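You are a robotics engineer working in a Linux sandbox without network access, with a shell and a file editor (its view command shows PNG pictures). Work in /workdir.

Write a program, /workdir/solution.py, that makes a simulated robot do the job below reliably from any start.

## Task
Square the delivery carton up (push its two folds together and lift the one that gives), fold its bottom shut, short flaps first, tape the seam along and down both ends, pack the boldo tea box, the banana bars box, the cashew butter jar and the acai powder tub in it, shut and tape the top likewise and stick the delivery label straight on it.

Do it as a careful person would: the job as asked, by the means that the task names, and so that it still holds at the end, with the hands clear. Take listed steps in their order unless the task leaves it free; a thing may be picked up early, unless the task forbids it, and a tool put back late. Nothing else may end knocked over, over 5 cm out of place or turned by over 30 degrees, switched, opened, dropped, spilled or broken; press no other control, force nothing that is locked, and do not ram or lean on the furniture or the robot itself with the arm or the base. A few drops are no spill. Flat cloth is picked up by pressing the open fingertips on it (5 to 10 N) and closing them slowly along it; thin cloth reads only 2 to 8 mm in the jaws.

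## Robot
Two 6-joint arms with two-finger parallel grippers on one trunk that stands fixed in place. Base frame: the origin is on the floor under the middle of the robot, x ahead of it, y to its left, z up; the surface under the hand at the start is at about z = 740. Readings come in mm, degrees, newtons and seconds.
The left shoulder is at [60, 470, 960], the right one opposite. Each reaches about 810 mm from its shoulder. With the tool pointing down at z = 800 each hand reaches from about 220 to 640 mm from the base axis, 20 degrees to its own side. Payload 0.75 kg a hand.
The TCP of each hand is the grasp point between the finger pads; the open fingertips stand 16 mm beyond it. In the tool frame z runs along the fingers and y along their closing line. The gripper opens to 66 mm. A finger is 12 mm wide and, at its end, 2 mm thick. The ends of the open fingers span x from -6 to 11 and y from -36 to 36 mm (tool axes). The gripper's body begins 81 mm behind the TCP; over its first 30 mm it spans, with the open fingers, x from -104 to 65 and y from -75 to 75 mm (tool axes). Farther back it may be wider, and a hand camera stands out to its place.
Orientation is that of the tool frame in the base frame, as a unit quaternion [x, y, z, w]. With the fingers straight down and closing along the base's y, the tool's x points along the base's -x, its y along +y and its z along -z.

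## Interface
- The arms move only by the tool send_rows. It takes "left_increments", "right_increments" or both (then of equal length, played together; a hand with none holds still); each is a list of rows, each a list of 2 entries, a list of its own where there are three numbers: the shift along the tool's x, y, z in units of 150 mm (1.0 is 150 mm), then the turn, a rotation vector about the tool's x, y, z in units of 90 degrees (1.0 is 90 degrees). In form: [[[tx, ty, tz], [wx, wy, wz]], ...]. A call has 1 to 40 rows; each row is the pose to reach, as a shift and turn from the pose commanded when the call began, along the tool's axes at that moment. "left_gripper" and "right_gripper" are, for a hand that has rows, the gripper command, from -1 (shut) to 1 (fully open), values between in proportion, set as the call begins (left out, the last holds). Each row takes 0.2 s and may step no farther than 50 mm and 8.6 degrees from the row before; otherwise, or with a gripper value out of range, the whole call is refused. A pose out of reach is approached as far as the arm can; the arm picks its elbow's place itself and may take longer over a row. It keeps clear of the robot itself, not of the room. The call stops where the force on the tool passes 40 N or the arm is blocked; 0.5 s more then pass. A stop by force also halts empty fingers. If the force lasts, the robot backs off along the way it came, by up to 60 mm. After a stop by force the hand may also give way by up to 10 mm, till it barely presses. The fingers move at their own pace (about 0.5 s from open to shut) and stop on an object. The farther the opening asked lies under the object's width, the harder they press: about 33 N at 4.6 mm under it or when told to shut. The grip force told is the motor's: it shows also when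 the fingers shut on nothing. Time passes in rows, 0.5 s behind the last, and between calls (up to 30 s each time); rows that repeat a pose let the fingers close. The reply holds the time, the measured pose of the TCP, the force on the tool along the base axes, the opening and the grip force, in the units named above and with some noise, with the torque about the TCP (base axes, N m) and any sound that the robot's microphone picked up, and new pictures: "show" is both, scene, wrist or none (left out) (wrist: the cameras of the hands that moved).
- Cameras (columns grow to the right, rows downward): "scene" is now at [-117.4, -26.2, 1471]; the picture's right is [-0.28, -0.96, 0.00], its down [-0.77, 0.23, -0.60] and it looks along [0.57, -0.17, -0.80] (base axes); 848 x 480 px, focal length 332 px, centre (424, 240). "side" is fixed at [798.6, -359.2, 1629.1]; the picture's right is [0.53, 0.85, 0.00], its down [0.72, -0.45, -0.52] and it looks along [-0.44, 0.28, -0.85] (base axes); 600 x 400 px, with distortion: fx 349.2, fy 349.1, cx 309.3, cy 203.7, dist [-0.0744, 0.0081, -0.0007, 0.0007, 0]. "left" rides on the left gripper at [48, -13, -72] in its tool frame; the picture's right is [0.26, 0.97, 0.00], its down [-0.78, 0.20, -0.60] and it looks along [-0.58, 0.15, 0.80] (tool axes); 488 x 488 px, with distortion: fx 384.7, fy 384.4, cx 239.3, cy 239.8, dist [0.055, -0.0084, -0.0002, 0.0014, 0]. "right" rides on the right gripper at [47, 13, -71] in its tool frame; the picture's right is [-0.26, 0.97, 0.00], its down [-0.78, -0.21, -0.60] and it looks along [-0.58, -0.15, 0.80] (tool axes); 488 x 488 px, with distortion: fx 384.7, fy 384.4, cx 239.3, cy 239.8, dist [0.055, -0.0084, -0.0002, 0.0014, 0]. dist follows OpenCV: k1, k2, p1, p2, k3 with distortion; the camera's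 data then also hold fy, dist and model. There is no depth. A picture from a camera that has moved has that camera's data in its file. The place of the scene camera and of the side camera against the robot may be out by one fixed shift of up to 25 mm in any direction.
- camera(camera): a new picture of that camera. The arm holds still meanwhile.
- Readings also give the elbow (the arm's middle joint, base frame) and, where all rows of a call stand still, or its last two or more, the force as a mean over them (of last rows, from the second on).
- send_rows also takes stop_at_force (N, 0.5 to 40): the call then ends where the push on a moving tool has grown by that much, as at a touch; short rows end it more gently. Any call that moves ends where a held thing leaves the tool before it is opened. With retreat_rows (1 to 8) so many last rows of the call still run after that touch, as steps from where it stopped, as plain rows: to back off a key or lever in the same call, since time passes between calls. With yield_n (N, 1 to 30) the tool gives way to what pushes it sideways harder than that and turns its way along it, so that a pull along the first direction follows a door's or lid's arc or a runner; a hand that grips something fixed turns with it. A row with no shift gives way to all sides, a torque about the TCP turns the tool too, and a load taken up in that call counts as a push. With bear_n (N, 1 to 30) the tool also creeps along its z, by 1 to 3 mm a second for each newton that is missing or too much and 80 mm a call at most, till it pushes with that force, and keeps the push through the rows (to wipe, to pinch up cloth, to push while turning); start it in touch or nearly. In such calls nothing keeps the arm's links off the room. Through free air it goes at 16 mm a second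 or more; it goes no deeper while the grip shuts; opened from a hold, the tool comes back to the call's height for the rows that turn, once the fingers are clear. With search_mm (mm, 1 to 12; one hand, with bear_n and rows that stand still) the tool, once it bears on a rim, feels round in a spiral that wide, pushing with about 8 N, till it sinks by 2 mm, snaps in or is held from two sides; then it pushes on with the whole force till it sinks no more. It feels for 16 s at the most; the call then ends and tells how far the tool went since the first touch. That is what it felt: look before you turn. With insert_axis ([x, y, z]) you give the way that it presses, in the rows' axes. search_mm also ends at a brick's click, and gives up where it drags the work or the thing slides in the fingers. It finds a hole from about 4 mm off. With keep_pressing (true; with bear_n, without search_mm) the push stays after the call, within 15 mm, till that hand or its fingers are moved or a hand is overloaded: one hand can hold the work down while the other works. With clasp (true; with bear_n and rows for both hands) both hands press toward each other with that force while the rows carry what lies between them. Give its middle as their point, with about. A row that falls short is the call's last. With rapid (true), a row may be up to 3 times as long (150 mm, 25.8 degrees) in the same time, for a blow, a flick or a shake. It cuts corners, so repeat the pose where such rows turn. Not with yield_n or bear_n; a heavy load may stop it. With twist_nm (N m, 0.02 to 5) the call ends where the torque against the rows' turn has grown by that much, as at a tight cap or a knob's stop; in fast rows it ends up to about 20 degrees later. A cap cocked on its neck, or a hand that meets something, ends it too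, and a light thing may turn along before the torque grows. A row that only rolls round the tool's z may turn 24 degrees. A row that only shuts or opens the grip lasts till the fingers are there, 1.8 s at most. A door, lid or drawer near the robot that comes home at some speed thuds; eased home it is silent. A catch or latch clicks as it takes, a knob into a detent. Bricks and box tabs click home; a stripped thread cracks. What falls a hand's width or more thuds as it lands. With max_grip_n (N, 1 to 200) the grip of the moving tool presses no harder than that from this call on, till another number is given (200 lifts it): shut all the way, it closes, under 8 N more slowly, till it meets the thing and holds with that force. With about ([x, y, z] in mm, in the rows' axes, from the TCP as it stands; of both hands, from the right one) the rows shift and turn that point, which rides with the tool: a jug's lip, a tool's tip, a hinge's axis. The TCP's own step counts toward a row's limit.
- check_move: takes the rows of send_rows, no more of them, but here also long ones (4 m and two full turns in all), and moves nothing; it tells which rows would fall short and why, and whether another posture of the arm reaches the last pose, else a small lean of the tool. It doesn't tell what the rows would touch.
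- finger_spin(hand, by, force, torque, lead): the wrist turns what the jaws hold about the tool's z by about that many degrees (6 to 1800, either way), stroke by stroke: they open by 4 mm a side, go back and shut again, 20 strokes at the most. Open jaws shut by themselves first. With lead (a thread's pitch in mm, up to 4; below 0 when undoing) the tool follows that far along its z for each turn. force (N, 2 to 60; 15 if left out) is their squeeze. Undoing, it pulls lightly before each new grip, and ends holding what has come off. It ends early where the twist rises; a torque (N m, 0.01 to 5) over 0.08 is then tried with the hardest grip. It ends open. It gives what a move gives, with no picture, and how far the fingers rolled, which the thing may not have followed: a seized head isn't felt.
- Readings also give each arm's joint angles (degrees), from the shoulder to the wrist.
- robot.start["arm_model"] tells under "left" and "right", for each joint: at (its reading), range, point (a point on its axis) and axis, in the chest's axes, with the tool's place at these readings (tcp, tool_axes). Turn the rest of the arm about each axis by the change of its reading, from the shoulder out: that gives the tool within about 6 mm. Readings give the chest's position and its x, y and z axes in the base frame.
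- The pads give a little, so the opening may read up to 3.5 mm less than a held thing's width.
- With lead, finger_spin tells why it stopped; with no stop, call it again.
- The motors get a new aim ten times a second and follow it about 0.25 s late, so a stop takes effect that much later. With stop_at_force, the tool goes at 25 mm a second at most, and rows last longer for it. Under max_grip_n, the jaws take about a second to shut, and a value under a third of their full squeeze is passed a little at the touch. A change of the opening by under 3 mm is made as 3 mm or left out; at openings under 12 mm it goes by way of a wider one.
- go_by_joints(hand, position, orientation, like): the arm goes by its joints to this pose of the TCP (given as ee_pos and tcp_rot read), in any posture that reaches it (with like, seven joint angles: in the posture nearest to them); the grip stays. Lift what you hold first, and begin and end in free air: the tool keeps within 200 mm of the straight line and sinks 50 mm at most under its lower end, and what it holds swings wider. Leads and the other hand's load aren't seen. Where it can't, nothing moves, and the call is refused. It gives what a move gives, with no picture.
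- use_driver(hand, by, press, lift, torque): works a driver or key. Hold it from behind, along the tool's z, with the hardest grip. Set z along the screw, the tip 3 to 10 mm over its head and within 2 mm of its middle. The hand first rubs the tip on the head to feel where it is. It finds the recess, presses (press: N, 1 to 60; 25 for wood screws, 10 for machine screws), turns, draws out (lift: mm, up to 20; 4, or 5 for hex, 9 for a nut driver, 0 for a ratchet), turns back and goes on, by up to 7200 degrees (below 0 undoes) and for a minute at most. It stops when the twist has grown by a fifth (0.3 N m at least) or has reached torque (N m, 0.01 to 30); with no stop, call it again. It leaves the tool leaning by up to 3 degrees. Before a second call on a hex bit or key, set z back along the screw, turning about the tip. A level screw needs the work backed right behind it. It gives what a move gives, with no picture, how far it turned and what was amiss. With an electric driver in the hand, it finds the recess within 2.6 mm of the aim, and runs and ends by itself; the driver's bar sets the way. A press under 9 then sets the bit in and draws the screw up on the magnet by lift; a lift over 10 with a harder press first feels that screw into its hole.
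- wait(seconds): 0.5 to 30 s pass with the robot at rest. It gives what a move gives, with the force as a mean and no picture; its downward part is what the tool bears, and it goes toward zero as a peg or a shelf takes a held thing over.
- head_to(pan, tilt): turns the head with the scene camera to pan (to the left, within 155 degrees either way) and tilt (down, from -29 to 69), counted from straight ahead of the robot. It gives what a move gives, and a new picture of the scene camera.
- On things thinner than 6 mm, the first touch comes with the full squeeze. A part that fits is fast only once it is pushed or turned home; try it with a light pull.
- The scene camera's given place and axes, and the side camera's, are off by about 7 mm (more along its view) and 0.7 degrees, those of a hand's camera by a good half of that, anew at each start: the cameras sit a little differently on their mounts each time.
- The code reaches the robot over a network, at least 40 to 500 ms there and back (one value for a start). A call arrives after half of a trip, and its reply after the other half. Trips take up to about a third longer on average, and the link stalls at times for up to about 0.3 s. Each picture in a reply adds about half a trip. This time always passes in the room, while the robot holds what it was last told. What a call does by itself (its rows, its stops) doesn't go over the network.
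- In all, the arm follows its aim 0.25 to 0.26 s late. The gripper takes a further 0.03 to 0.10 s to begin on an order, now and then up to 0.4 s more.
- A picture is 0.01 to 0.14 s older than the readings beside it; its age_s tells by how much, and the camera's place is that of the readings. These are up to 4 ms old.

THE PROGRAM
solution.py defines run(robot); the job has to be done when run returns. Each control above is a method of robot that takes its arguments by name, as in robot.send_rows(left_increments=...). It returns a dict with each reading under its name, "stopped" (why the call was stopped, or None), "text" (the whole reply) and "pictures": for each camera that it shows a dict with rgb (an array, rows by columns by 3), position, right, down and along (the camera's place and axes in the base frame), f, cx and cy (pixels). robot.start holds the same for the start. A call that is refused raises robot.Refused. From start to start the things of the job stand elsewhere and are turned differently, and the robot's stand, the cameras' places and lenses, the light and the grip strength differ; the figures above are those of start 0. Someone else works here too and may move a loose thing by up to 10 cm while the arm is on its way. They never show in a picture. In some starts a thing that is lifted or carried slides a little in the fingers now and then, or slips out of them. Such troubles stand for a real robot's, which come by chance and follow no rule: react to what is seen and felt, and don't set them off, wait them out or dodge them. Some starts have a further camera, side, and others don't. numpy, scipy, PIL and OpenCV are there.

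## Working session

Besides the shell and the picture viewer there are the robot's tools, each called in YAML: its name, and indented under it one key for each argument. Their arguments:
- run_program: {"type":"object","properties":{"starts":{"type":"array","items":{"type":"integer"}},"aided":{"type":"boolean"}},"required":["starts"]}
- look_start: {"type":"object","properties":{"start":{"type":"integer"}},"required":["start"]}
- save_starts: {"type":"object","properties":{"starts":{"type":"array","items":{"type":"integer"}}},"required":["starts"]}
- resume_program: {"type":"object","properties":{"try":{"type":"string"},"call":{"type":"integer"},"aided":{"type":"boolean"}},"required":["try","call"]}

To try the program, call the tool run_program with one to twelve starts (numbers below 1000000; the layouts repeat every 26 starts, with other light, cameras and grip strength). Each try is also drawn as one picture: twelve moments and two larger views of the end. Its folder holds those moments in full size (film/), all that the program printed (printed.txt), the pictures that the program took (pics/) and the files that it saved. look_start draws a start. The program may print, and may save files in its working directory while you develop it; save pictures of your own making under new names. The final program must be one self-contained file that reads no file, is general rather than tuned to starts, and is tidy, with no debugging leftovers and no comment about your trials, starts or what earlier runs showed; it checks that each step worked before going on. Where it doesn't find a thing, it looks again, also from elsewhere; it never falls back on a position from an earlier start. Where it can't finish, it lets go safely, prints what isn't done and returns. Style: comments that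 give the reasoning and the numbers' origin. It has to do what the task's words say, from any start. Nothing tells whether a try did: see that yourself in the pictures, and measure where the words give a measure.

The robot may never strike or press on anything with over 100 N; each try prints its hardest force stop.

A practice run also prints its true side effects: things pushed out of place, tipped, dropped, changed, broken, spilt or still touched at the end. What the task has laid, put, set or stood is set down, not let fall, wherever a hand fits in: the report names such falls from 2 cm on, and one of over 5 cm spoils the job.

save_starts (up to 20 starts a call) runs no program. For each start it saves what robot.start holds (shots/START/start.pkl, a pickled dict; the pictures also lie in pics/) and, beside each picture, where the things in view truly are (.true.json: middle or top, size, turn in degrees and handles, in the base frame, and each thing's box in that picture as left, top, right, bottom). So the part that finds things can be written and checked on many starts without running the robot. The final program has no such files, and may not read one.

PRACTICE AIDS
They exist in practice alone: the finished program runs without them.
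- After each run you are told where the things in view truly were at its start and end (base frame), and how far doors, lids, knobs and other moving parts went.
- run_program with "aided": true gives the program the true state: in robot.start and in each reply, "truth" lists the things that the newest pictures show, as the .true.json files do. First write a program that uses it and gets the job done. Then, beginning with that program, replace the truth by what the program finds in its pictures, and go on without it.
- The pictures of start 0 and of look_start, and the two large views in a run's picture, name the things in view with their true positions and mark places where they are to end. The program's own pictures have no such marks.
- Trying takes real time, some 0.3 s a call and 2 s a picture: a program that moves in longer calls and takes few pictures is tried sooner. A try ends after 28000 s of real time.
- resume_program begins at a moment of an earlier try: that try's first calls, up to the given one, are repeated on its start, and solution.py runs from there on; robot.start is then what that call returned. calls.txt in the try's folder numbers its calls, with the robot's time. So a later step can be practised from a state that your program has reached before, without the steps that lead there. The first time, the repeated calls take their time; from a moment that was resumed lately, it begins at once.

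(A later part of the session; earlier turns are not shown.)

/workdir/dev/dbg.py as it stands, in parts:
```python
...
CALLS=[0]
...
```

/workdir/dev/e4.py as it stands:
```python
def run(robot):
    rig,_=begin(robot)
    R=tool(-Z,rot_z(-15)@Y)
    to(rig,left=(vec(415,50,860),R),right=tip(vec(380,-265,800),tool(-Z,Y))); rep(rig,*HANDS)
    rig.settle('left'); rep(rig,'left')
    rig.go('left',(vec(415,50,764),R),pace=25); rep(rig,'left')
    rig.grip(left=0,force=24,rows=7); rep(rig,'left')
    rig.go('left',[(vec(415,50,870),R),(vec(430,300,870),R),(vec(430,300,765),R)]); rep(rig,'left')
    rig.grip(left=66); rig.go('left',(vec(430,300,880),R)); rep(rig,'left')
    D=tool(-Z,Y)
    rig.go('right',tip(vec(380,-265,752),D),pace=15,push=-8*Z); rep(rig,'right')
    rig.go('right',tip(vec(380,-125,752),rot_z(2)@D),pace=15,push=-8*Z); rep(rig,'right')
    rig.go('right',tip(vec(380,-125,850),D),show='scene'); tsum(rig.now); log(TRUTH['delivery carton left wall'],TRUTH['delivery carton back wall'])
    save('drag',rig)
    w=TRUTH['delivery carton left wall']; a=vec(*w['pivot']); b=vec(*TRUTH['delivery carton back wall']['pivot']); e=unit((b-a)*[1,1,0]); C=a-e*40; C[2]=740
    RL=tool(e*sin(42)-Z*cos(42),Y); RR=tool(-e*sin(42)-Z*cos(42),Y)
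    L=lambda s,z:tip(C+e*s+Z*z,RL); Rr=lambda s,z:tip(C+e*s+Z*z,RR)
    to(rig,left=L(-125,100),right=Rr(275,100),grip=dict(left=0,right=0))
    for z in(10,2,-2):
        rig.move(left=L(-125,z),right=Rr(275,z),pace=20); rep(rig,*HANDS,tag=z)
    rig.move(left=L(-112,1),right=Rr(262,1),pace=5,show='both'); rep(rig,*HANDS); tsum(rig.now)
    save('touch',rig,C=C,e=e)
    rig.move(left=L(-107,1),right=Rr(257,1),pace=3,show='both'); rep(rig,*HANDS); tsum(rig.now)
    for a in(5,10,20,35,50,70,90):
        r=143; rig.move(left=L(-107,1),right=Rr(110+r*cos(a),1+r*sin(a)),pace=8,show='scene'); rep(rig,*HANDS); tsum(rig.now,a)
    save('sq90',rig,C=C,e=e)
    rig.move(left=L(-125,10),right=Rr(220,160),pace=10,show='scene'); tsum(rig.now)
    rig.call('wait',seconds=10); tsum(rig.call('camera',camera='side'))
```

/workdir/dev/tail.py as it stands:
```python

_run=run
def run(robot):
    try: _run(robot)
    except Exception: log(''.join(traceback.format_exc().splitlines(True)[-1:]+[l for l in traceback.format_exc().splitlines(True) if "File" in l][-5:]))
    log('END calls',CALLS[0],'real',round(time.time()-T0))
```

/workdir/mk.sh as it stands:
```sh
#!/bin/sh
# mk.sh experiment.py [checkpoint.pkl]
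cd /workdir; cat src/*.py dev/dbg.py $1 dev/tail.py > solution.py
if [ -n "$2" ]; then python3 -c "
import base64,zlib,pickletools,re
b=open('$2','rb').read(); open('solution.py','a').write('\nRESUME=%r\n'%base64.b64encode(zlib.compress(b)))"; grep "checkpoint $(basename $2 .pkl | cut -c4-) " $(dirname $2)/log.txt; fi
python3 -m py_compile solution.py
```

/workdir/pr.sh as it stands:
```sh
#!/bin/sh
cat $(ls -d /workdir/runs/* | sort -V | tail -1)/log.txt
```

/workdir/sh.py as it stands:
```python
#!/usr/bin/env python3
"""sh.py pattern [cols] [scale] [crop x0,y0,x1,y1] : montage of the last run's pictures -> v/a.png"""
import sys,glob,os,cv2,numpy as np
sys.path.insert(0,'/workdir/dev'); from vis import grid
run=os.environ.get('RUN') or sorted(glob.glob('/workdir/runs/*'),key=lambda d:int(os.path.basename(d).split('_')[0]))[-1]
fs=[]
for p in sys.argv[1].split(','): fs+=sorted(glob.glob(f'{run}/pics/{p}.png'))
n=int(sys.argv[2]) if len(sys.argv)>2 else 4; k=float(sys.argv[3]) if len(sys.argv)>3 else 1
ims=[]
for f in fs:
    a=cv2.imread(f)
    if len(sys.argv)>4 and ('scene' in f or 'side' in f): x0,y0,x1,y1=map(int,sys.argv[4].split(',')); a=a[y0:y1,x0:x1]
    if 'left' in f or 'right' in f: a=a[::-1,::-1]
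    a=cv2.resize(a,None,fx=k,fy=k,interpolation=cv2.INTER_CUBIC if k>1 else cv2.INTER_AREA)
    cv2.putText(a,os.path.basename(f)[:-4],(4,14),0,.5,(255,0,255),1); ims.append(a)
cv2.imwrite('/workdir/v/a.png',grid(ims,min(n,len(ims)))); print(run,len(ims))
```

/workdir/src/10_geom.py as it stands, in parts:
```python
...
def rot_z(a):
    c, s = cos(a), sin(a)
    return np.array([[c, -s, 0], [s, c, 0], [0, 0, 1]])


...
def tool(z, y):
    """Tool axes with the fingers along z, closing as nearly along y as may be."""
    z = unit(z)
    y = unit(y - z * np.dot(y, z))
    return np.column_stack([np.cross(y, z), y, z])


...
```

run_program:
  starts: [0]
  aided: true

```text
start 0: the program ran to its end; ended at 9 s after 7 calls; force stops 0; side effects: ord bars is still touched; picture: runs/010_start0/film.png
truly, at the start (base frame, mm): boldo tea box middle [259.0, 185.0, 770.0], turned 67.0 degrees; delivery carton inside top [339.0, -188.0, 818.0], turned -92.0 degrees; banana bars box middle [415.0, 50.0, 761.0], turned -15.0 degrees; cashew butter jar middle [389.0, 217.0, 773.0], turned 52.0 degrees; acai powder tub middle [558.0, -55.0, 777.0], turned 93.0 degrees; delivery label middle [535.0, 95.0, 815.0], turned -87.0 degrees; label feeder middle [561.0, 96.0, 777.0], turned -87.0 degrees; delivery carton back wall middle [379.0, -339.0, 751.0], turned to 178.0 degrees (shut 90.0, open 0.0); delivery carton back top flap middle [467.0, -342.0, 751.0], turned to 0.0 degrees (shut 90.0, open 0.0); delivery carton back bottom flap middle [290.0, -336.0, 751.0], turned to 0.0 degrees (shut 90.0, open 0.0); delivery carton left bottom flap middle [300.0, -152.0, 748.0], turned to 0.0 degrees (shut 90.0, open 0.0); delivery carton left wall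 middle [385.0, -154.0, 748.0], turned to 2.0 degrees (shut 90.0, open 0.0); delivery carton front top flap middle [472.0, -193.0, 742.0], turned to 0.0 degrees (shut 90.0, open 0.0); delivery carton front bottom flap middle [295.0, -187.0, 742.0], turned to 0.0 degrees (shut 90.0, open 0.0); delivery carton left top flap middle [470.0, -157.0, 748.0], turned to 0.0 degrees (shut 90.0, open 0.0); leaflet middle [736.0, -259.0, 873.0], turned -87.0 degrees
truly, at the end (base frame, mm): boldo tea box middle [259.0, 185.0, 770.0], turned 67.0 degrees; delivery carton inside top [339.0, -188.0, 818.0], turned -92.0 degrees; banana bars box middle [355.0, 70.0, 761.0], turned -34.0 degrees; cashew butter jar middle [389.0, 217.0, 773.0], turned 52.0 degrees; acai powder tub middle [558.0, -55.0, 777.0], turned 93.0 degrees; delivery label middle [535.0, 95.0, 815.0], turned -87.0 degrees; delivery carton back wall middle [379.0, -339.0, 751.0], turned to 178.0 degrees (shut 90.0, open 0.0); delivery carton back top flap middle [467.0, -342.0, 751.0], turned to 0.0 degrees (shut 90.0, open 0.0); delivery carton back bottom flap middle [290.0, -336.0, 751.0], turned to 0.0 degrees (shut 90.0, open 0.0); delivery carton left wall middle [385.0, -154.0, 748.0], turned to 2.0 degrees (shut 90.0, open 0.0); delivery carton front top flap middle [472.0, -193.0, 742.0], turned to 0.0 degrees (shut 90.0, open 0.0); delivery carton front bottom flap middle [295.0, -187.0, 742.0], turned to 0.0 degrees (shut 90.0, open 0.0); label feeder middle [561.0, 96.0, 777.0], turned -87.0 degrees; delivery carton left top flap middle [470.0, -157.0, 748.0], turned to 0.0 degrees (shut 90.0, open 0.0); delivery carton left bottom flap middle [300.0, -152.0, 748.0], turned to 0.0 degrees (shut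 90.0, open 0.0); green tape gun middle [471.0, -591.0, 769.0], turned 13.0 degrees
truly, parts that move: delivery carton back wall turns from 90 (shut) to 0 (open) degrees: 178 at the start, 178 to 178 on the way, 178 at the end; delivery carton back top flap turns from 90 (shut) to 0 (open) degrees: 0 at the start, 0 to 0 on the way, 0 at the end; delivery carton back bottom flap turns from 90 (shut) to 0 (open) degrees: 0 at the start, 0 to 0 on the way, 0 at the end; delivery carton left bottom flap turns from 90 (shut) to 0 (open) degrees: 0 at the start, 0 to 0 on the way, 0 at the end; delivery carton left wall turns from 90 (shut) to 0 (open) degrees: 2 at the start, 2 to 2 on the way, 2 at the end; delivery carton front top flap turns from 90 (shut) to 0 (open) degrees: 0 at the start, 0 to 0 on the way, 0 at the end; delivery carton front bottom flap turns from 90 (shut) to 0 (open) degrees: 0 at the start, 0 to 0 on the way, 0 at the end; delivery carton left top flap turns from 90 (shut) to 0 (open) degrees: 0 at the start, 0 to 0 on the way, 0 at the end
```

```bash
cd /workdir; ./pr.sh | cut -c1-140 | tail -n +8; ./sh.py '*scene' 4 1.2 240,120,580,330
```

```text
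  File "solution.py", line 426, in run
  File "solution.py", line 328, in grip
  File "solution.py", line 285, in play
  File "solution.py", line 257, in lose_track

END calls 7 real 15
/workdir/runs/010_start0 1
```

```bash
cd /workdir; ./pr.sh | cut -c1-240 | head -7; cat runs/010_start0/calls.txt
```

```text
   L #3 t4 p [415.1  52.1 861.7] miss [0.1 2.1 1.7] [0.2 0.  0.3] F [-9. 11.  1.] q [50 46 57  0 78 35] o 66.0
   R #3 t4 p [ 380.  -265.6  816. ] miss [-0.  -0.6 -0. ] [0.  0.2 0. ] F [1. 1. 3.] q [ 33  21 112   0  47  32] o 66.0
   L #5 t6 p [415.4  52.6 861. ] miss [0.4 2.6 1. ] [ 0.3 -0.2 -0.2] F [ 13. -14.  -3.] q [50 46 57  0 77 34] o 66.0
   L #6 t7 p [415.2  53.  763.6] miss [ 0.2  3.  -0.4] [ 0.3 -0.2 -0.3] F [-0.  0.  3.] q [50 53 61  0 65 34] o 66.0
  ! 7 send_rows ['stopped in row 1 (left hand): the held thing left the tool; the commanded pose is now the measured one'] stopped in row 1 (left hand): the held thing left the tool; the commanded pose is now the measured one
<run_path>.Trouble: a move was stopped: stopped in row 1 (left hand): the held thing left the tool; the commanded pose is now the measured one
  File "solution.py", line 451, in run
1 0.9 s go_by_joints
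2 1.8 s go_by_joints
3 3.9 s send_rows
4 4.8 s send_rows
5 5.7 s send_rows
6 7.3 s send_rows
7 9.4 s send_rows
```

run_program:
  starts: [0]
  aided: true

```text
start 0: the program ran to its end; ended at 12 s after 8 calls; force stops 0; side effects: none; picture: runs/011_start0/film.png
truly, at the start (base frame, mm): boldo tea box middle [259.0, 185.0, 770.0], turned 67.0 degrees; delivery carton inside top [339.0, -188.0, 818.0], turned -92.0 degrees; banana bars box middle [415.0, 50.0, 761.0], turned -15.0 degrees; cashew butter jar middle [389.0, 217.0, 773.0], turned 52.0 degrees; acai powder tub middle [558.0, -55.0, 777.0], turned 93.0 degrees; delivery label middle [535.0, 95.0, 815.0], turned -87.0 degrees; label feeder middle [561.0, 96.0, 777.0], turned -87.0 degrees; delivery carton back wall middle [379.0, -339.0, 751.0], turned to 178.0 degrees (shut 90.0, open 0.0); delivery carton back top flap middle [467.0, -342.0, 751.0], turned to 0.0 degrees (shut 90.0, open 0.0); delivery carton back bottom flap middle [290.0, -336.0, 751.0], turned to 0.0 degrees (shut 90.0, open 0.0); delivery carton left bottom flap middle [300.0, -152.0, 748.0], turned to 0.0 degrees (shut 90.0, open 0.0); delivery carton left wall middle [385.0, -154.0, 748.0], turned to 2.0 degrees (shut 90.0, open 0.0); delivery carton front top flap middle [472.0, -193.0, 742.0], turned to 0.0 degrees (shut 90.0, open 0.0); delivery carton front bottom flap middle [295.0, -187.0, 742.0], turned to 0.0 degrees (shut 90.0, open 0.0); delivery carton left top flap middle [470.0, -157.0, 748.0], turned to 0.0 degrees (shut 90.0, open 0.0); leaflet middle [736.0, -259.0, 873.0], turned -87.0 degrees
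truly, at the end (base frame, mm): boldo tea box middle [259.0, 185.0, 770.0], turned 67.0 degrees; delivery carton inside top [339.0, -188.0, 818.0], turned -92.0 degrees; banana bars box middle [414.0, 51.0, 761.0], turned -17.0 degrees; cashew butter jar middle [389.0, 217.0, 773.0], turned 52.0 degrees; acai powder tub middle [558.0, -55.0, 777.0], turned 93.0 degrees; delivery label middle [535.0, 95.0, 815.0], turned -87.0 degrees; delivery carton back wall middle [379.0, -339.0, 751.0], turned to 178.0 degrees (shut 90.0, open 0.0); delivery carton back bottom flap middle [290.0, -336.0, 751.0], turned to 0.0 degrees (shut 90.0, open 0.0); delivery carton back top flap middle [467.0, -342.0, 751.0], turned to 0.0 degrees (shut 90.0, open 0.0); delivery carton left wall middle [385.0, -154.0, 748.0], turned to 2.0 degrees (shut 90.0, open 0.0); delivery carton front bottom flap middle [295.0, -187.0, 742.0], turned to 0.0 degrees (shut 90.0, open 0.0); delivery carton front top flap middle [472.0, -193.0, 742.0], turned to 0.0 degrees (shut 90.0, open 0.0); delivery carton left bottom flap middle [300.0, -152.0, 748.0], turned to 0.0 degrees (shut 90.0, open 0.0); delivery carton left top flap middle [470.0, -157.0, 748.0], turned to 0.0 degrees (shut 90.0, open 0.0); label feeder middle [561.0, 96.0, 777.0], turned -87.0 degrees; green tape gun middle [471.0, -591.0, 769.0], turned 13.0 degrees
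truly, parts that move: delivery carton back wall turns from 90 (shut) to 0 (open) degrees: 178 at the start, 178 to 178 on the way, 178 at the end; delivery carton back top flap turns from 90 (shut) to 0 (open) degrees: 0 at the start, 0 to 0 on the way, 0 at the end; delivery carton back bottom flap turns from 90 (shut) to 0 (open) degrees: 0 at the start, 0 to 0 on the way, 0 at the end; delivery carton left bottom flap turns from 90 (shut) to 0 (open) degrees: 0 at the start, 0 to 0 on the way, 0 at the end; delivery carton left wall turns from 90 (shut) to 0 (open) degrees: 2 at the start, 2 to 2 on the way, 2 at the end; delivery carton front top flap turns from 90 (shut) to 0 (open) degrees: 0 at the start, 0 to 0 on the way, 0 at the end; delivery carton front bottom flap turns from 90 (shut) to 0 (open) degrees: 0 at the start, 0 to 0 on the way, 0 at the end; delivery carton left top flap turns from 90 (shut) to 0 (open) degrees: 0 at the start, 0 to 0 on the way, 0 at the end
```

```bash
cd /workdir; ./pr.sh | cut -c1-140 | tail -n +8; ./sh.py '*scene' 4 1.2 240,120,580,330
```

```text
  File "solution.py", line 427, in run
  File "solution.py", line 323, in go
  File "solution.py", line 320, in move
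  File "solution.py", line 285, in play
  File "solution.py", line 257, in lose_track

END calls 8 real 18
/workdir/runs/011_start0 1
```

```bash
cd /workdir; ./pr.sh | grep '!' | cut -c1-100; python3 - <<'EOF'
s=open('dev/e4.py').read()
a=s.index("    R=tool(-Z,rot_z(-15)"); b=s.index("    D=tool(-Z,Y)")
open('dev/e4.py','w').write(s[:a]+"    CALLS[0]+=9\n"+s[b:])
EOF
./mk.sh dev/e4.py
```

```text
  ! 8 send_rows ['stopped in row 5 (left hand): the held thing left the tool; the commanded pose is 
```

resume_program:
  try: "009_start0"
  call: 9
  aided: true

```text
start 0: the program ran to its end; ended at 40 s after 17 calls; force stops 0; side effects: ord label feed is still touched; ord label is still touched; ord carton right is still touched; picture: runs/012_start0/film.png
truly, at the start (base frame, mm): boldo tea box middle [259.0, 185.0, 770.0], turned 67.0 degrees; delivery carton inside top [339.0, -188.0, 818.0], turned -92.0 degrees; banana bars box middle [415.0, 50.0, 761.0], turned -15.0 degrees; cashew butter jar middle [389.0, 217.0, 773.0], turned 52.0 degrees; acai powder tub middle [558.0, -55.0, 777.0], turned 93.0 degrees; delivery label middle [535.0, 95.0, 815.0], turned -87.0 degrees; label feeder middle [561.0, 96.0, 777.0], turned -87.0 degrees; delivery carton back wall middle [379.0, -339.0, 751.0], turned to 178.0 degrees (shut 90.0, open 0.0); delivery carton back top flap middle [467.0, -342.0, 751.0], turned to 0.0 degrees (shut 90.0, open 0.0); delivery carton back bottom flap middle [290.0, -336.0, 751.0], turned to 0.0 degrees (shut 90.0, open 0.0); delivery carton left bottom flap middle [300.0, -152.0, 748.0], turned to 0.0 degrees (shut 90.0, open 0.0); delivery carton left wall middle [385.0, -154.0, 748.0], turned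 to 2.0 degrees (shut 90.0, open 0.0); delivery carton front top flap middle [472.0, -193.0, 742.0], turned to 0.0 degrees (shut 90.0, open 0.0); delivery carton front bottom flap middle [295.0, -187.0, 742.0], turned to 0.0 degrees (shut 90.0, open 0.0); delivery carton left top flap middle [470.0, -157.0, 748.0], turned to 0.0 degrees (shut 90.0, open 0.0); leaflet middle [736.0, -259.0, 873.0], turned -87.0 degrees
truly, at the end (base frame, mm): delivery carton middle [404.0, -46.0, 781.0], turned -90.0 degrees; boldo tea box middle [259.0, 185.0, 770.0], turned 67.0 degrees; delivery carton inside top [359.0, -20.0, 852.0], turned -90.0 degrees; banana bars box middle [428.0, 300.0, 761.0], turned -14.0 degrees; cashew butter jar middle [389.0, 217.0, 773.0], turned 52.0 degrees; acai powder tub middle [558.0, -55.0, 777.0], turned 93.0 degrees; delivery label middle [554.0, 113.0, 815.0], turned -93.0 degrees; delivery carton left wall middle [404.0, -11.0, 774.0], turned to 2.1 degrees (shut 90.0, open 0.0); delivery carton right wall middle [405.0, -219.0, 849.0], turned to 2.1 degrees (shut 90.0, open 0.0); delivery carton left top flap middle [489.0, -11.0, 774.0], turned to 0.3 degrees (shut 90.0, open 0.0); delivery carton back wall middle [405.0, -183.0, 842.0], turned to 177.9 degrees (shut 90.0, open 0.0); delivery carton right bottom flap middle [320.0, -219.0, 848.0], turned to -0.0 degrees (shut 90.0, open 0.0); delivery carton left bottom flap middle [319.0, -12.0, 774.0], turned to 0.0 degrees (shut 90.0, open 0.0); delivery carton front top flap middle [493.0, -46.0, 780.0], turned to -0.9 degrees (shut 90.0, open 0.0); delivery carton back top flap middle [493.0, -183.0, 842.0], turned to 0.0 degrees (shut 90.0, open 0.0); delivery carton back bottom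 flap middle [316.0, -184.0, 842.0], turned to 0.0 degrees (shut 90.0, open 0.0)
truly, parts that move: delivery carton back wall turns from 90 (shut) to 0 (open) degrees: 178 at the start, 177.9 to 178 on the way, 177.9 at the end; delivery carton back top flap turns from 90 (shut) to 0 (open) degrees: 0 at the start, 0 to 0 on the way, 0 at the end; delivery carton back bottom flap turns from 90 (shut) to 0 (open) degrees: 0 at the start, 0 to 0 on the way, 0 at the end; delivery carton left bottom flap turns from 90 (shut) to 0 (open) degrees: 0 at the start, 0 to 0 on the way, 0 at the end; delivery carton left wall turns from 90 (shut) to 0 (open) degrees: 2 at the start, 2 to 2.1 on the way, 2.1 at the end; delivery carton front top flap turns from 90 (shut) to 0 (open) degrees: 0 at the start, -0.9 to 0 on the way, -0.9 at the end; delivery carton front bottom flap turns from 90 (shut) to 0 (open) degrees: 0 at the start, 0 to 0 on the way, 0 at the end; delivery carton left top flap turns from 90 (shut) to 0 (open) degrees: 0 at the start, 0 to 0.3 on the way, 0.3 at the end
```

```bash
cd /workdir; ./pr.sh | cut -c1-130; ./sh.py '*scene' 4 1.2 240,120,580,330
```

```text
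   R #12 t18 p [ 379.1 -266.8  767.8] miss [-0.9 -1.8 -0.2] [-0.4  0.4 -0.4] F [-0. -1. 13.] q [ 33  27 114   0  40  33] o 65.5
   R #13 t21 p [ 386.3 -143.1  768.3] miss [  6.3 -18.1   0.3] [-1.4  0.9 -0.7] F [-14. -21.  19.] q [45 39 90  0 53 44] o 63.8
  TRUE  in[344, -69, 818] y-92 W=2 B:l0,r?,f0,b0 T:l0,r?,f0,b0 
{'name': 'delivery carton left wall', 'centre': [390.0, -35.0, 748.0], 'moves': 'turns', 'axis': [-1.0, 0.03, 0.0], 'pivot': [388.
== checkpoint drag call 14 t 22.6 real 38
  10 L #16 t27 p [391.5  65.7 762.4] miss [-1.3  0.   0.5] [-0.1  0.   0.1] F [-5.  6.  5.] q [ 39  42 100  75  34 -24] o 0.0
  10 R #16 t27 p [ 380.9 -356.7  763.3] miss [-0.4 -1.1  1.4] [ 0.1  0.1 -0.2] F [-5. -0.  5.] q [ -4  30 127  65  47 -61] o 0.0
  2 L #17 t28 p [391.4  65.5 754.7] miss [-1.4 -0.1  0.8] [-0.2  0.2  0. ] F [-5.  5.  5.] q [ 39  43 100  76  33 -26] o 0.0
  2 R #17 t28 p [ 380.8 -356.9  754.4] miss [-0.5 -1.3  0.5] [ 0.1  0.  -0.2] F [-6.  1.  6.] q [ -4  32 127  67  47 -63] o 0.0
  -2 L #18 t28 p [391.4  63.6 753.1] miss [-1.3 -2.1  3.2] [-0.3 -0.2 -0.2] F [-12.   9.  12.] q [ 39  43  99  77  33 -26] o 0.0
  -2 R #18 t28 p [ 380.7 -356.9  751.9] miss [-0.6 -1.3  2. ] [ 0.1 -0.1 -0.3] F [-8. -1. 10.] q [ -4  33 127  67  47 -63] o 0.0
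   L #19 t30 p [392.9  56.7 754.5] miss [0.4 4.1 1.6] [0.2 1.2 2.1] F [-20.  17.  16.] q [ 40  43  98  75  32 -21] o 0.0
   R #19 t30 p [ 382.4 -342.8  754.2] miss [ 0.8 -0.2  1.3] [-0.  -0.1 -0.5] F [ 3. -1. -7.] q [ -1  32 127  69  46 -62] o 0.0
  TRUE  in[344, -69, 818] y-92 C[389, -70, 742] y-92 tilt0 W=2 B:l0,r?,f0,b0 T:l0,r?,f0,b0 
== checkpoint touch call 19 t 29.6 real 53
   L #20 t31 p [395.1  52.9 755.8] miss [2.8 5.3 2.9] [0.2 1.6 2.8] F [-23.  20.  16.] q [ 40  44  97  74  32 -19] o 0.0
   R #20 t31 p [ 382.6 -338.8  753.9] miss [ 0.8 -1.2  1. ] [-0.   0.  -0.7] F [ 2. -2. -6.] q [  0  32 127  70  45 -62] o 0.0
  TRUE  in[345, -69, 818] y-92 C[390, -71, 742] y-92 tilt0 W=2 B:l0,r?,f0,b0 T:l0,r?,f0,b0 
   L #21 t32 p [395.2  52.9 755.8] miss [2.9 5.3 2.9] [0.2 1.6 2.8] F [-22.  20.  17.] q [ 40  44  97  74  32 -19] o 0.0
   R #21 t32 p [ 383.4 -338.5  763.9] miss [ 1.4 -5.4 -1.4] [-0.3  0.2 -0.9] F [ 6. -3. -9.] q [  0  30 127  68  46 -59] o 0.0
  TRUE 5 in[345, -67, 822] y-92 C[390, -71, 745] y-92 tilt2 W=2 B:l0,r?,f0,b0 T:l0,r?,f0,b0 
   L #22 t33 p [395.1  53.1 755.7] miss [2.8 5.4 2.8] [0.3 1.6 2.8] F [-22.  20.  18.] q [ 40  44  97  74  32 -19] o 0.0
   R #22 t33 p [ 383.1 -337.8  777.3] miss [ 1.1 -6.4 -0.5] [-0.3  0.1 -0.9] F [  7.  -4. -10.] q [  0  28 128  66  47 -56] o 0.0
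  TRUE 10 in[345, -64, 825] y-92 C[390, -71, 749] y-92 tilt4 W=2 B:l0,r?,f0,b0 T:l0,r?,f0,b0 
   L #23 t35 p [395.2  53.1 755.6] miss [2.9 5.4 2.7] [0.3 1.6 2.8] F [-22.  19.  17.] q [ 40  44  97  74  32 -19] o 0.0
   R #23 t35 p [ 383.7 -335.4  800.8] miss [  1.5 -10.4  -1. ] [-0.3  0.2 -1.3] F [ 6. -6. -8.] q [  0  23 128  63  48 -51] o 0.0
  TRUE 20 in[346, -59, 832] y-92 C[390, -70, 756] y-92 tilt7 W=2 B:l0,r?,f0,b0 T:l0,r?,f0,b0 
   L #24 t36 p [395.4  53.2 755.5] miss [3.1 5.5 2.6] [0.3 1.6 2.8] F [-22.  20.  17.] q [ 40  44  97  74  32 -19] o 0.0
   R #24 t36 p [ 386.  -329.7  832.4] miss [  3.4 -21.9  -2.5] [-0.7  0.3 -2.1] F [ -7. -14.  -4.] q [  2  18 128  60  50 -43] o 0
  TRUE 35 in[346, -52, 840] y-92 C[391, -69, 765] y-92 tilt12 W=2 B:l0,r?,f0,b0 T:l0,r?,f0,b0 
   L #25 t38 p [408.4  61.7 754.4] miss [16.1 14.1  1.5] [0.3 0.5 3.2] F [-10.  15.  12.] q [ 39  44  96  74  32 -20] o 0.0
   R #25 t38 p [ 390.8 -314.3  858.6] miss [  7.5 -31.7  -3.9] [-1.2 -0.  -3. ] F [-10. -22.  -0.] q [  5  13 126  57  50 -35] o 0
  TRUE 50 in[350, -36, 847] y-91 C[394, -59, 773] y-91 tilt16 W=2 B:l0,r?,f0,b0 T:l0,r?,f0,b0 
  ! 26 send_rows ['stops so far: 1', 'stopped in row 7 (right hand): the arm was blocked (hand on something outside); the commande
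<run_path>.Trouble: a move was stopped: stopped in row 7 (right hand): the arm was blocked (hand on something outside); the comman
  File "solution.py", line 445, in run
  File "solution.py", line 438, in run
  File "solution.py", line 320, in move
  File "solution.py", line 285, in play
  File "solution.py", line 257, in lose_track

END calls 26 real 94
/workdir/runs/012_start0 9
```

```bash
cd /workdir; ls runs/012_start0/pics | grep png | tr '\n' ' '; cat runs/012_start0/calls.txt | tail -3; ./sh.py '01[0-1]_*,016_scene,017_scene' 4 0.9 200,100,620,380
```

```text
018_scene.png 024_left.png 024_right.png 024_scene.png 025_left.png 025_right.png 025_scene.png 026_scene.png 027_scene.png 028_scene.png 029_scene.png 030_scene.png 031_scene.png 24 36.4 s send_rows
25 38.1 s send_rows
26 40.4 s send_rowsTraceback (most recent call last):
  File "/workdir/./sh.py", line 16, in <module>
    cv2.imwrite('/workdir/v/a.png',grid(ims,min(n,len(ims)))); print(run,len(ims))
                                   ~~~~^^^^^^^^^^^^^^^^^^^^^
  File "/workdir/dev/vis.py", line 17, in grid
    h=max(i.shape[0] for i in ims); w=max(i.shape[1] for i in ims)
ValueError: max() iterable argument is empty
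```

View /workdir/v/a.png

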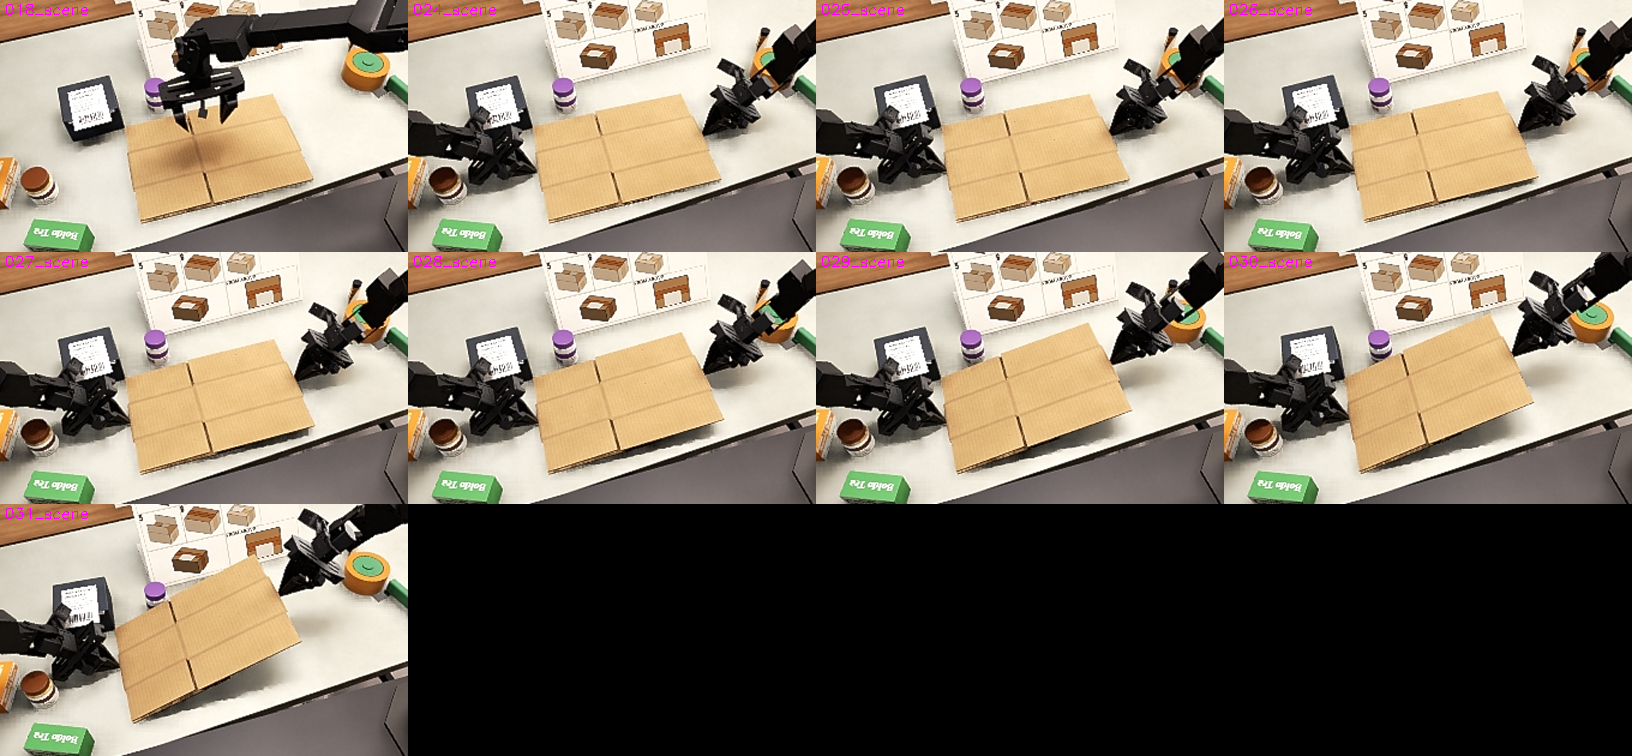

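```bash
cd /workdir; ls; ls runs | tail -5
```

```text
__pycache__
data
dev
mk.sh
pics
pr.sh
runs
sh.py
shots
solution.py
src
start0
v
008_start0
009_start0
010_start0
011_start0
012_start0
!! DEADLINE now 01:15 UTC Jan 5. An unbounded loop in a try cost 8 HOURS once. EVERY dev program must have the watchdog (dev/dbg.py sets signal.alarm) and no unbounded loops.
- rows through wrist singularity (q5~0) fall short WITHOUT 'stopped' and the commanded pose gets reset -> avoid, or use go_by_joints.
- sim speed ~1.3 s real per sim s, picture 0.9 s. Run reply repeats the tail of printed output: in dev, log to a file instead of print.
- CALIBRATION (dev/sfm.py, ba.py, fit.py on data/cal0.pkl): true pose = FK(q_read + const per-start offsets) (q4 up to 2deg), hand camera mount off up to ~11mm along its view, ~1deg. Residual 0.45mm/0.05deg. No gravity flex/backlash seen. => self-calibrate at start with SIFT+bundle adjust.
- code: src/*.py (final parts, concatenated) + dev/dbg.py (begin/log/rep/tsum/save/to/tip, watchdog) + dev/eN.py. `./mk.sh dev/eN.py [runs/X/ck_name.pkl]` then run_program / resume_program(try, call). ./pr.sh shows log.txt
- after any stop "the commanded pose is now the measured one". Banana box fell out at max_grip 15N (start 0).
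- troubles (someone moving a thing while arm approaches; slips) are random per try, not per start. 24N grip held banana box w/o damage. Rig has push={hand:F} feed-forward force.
```

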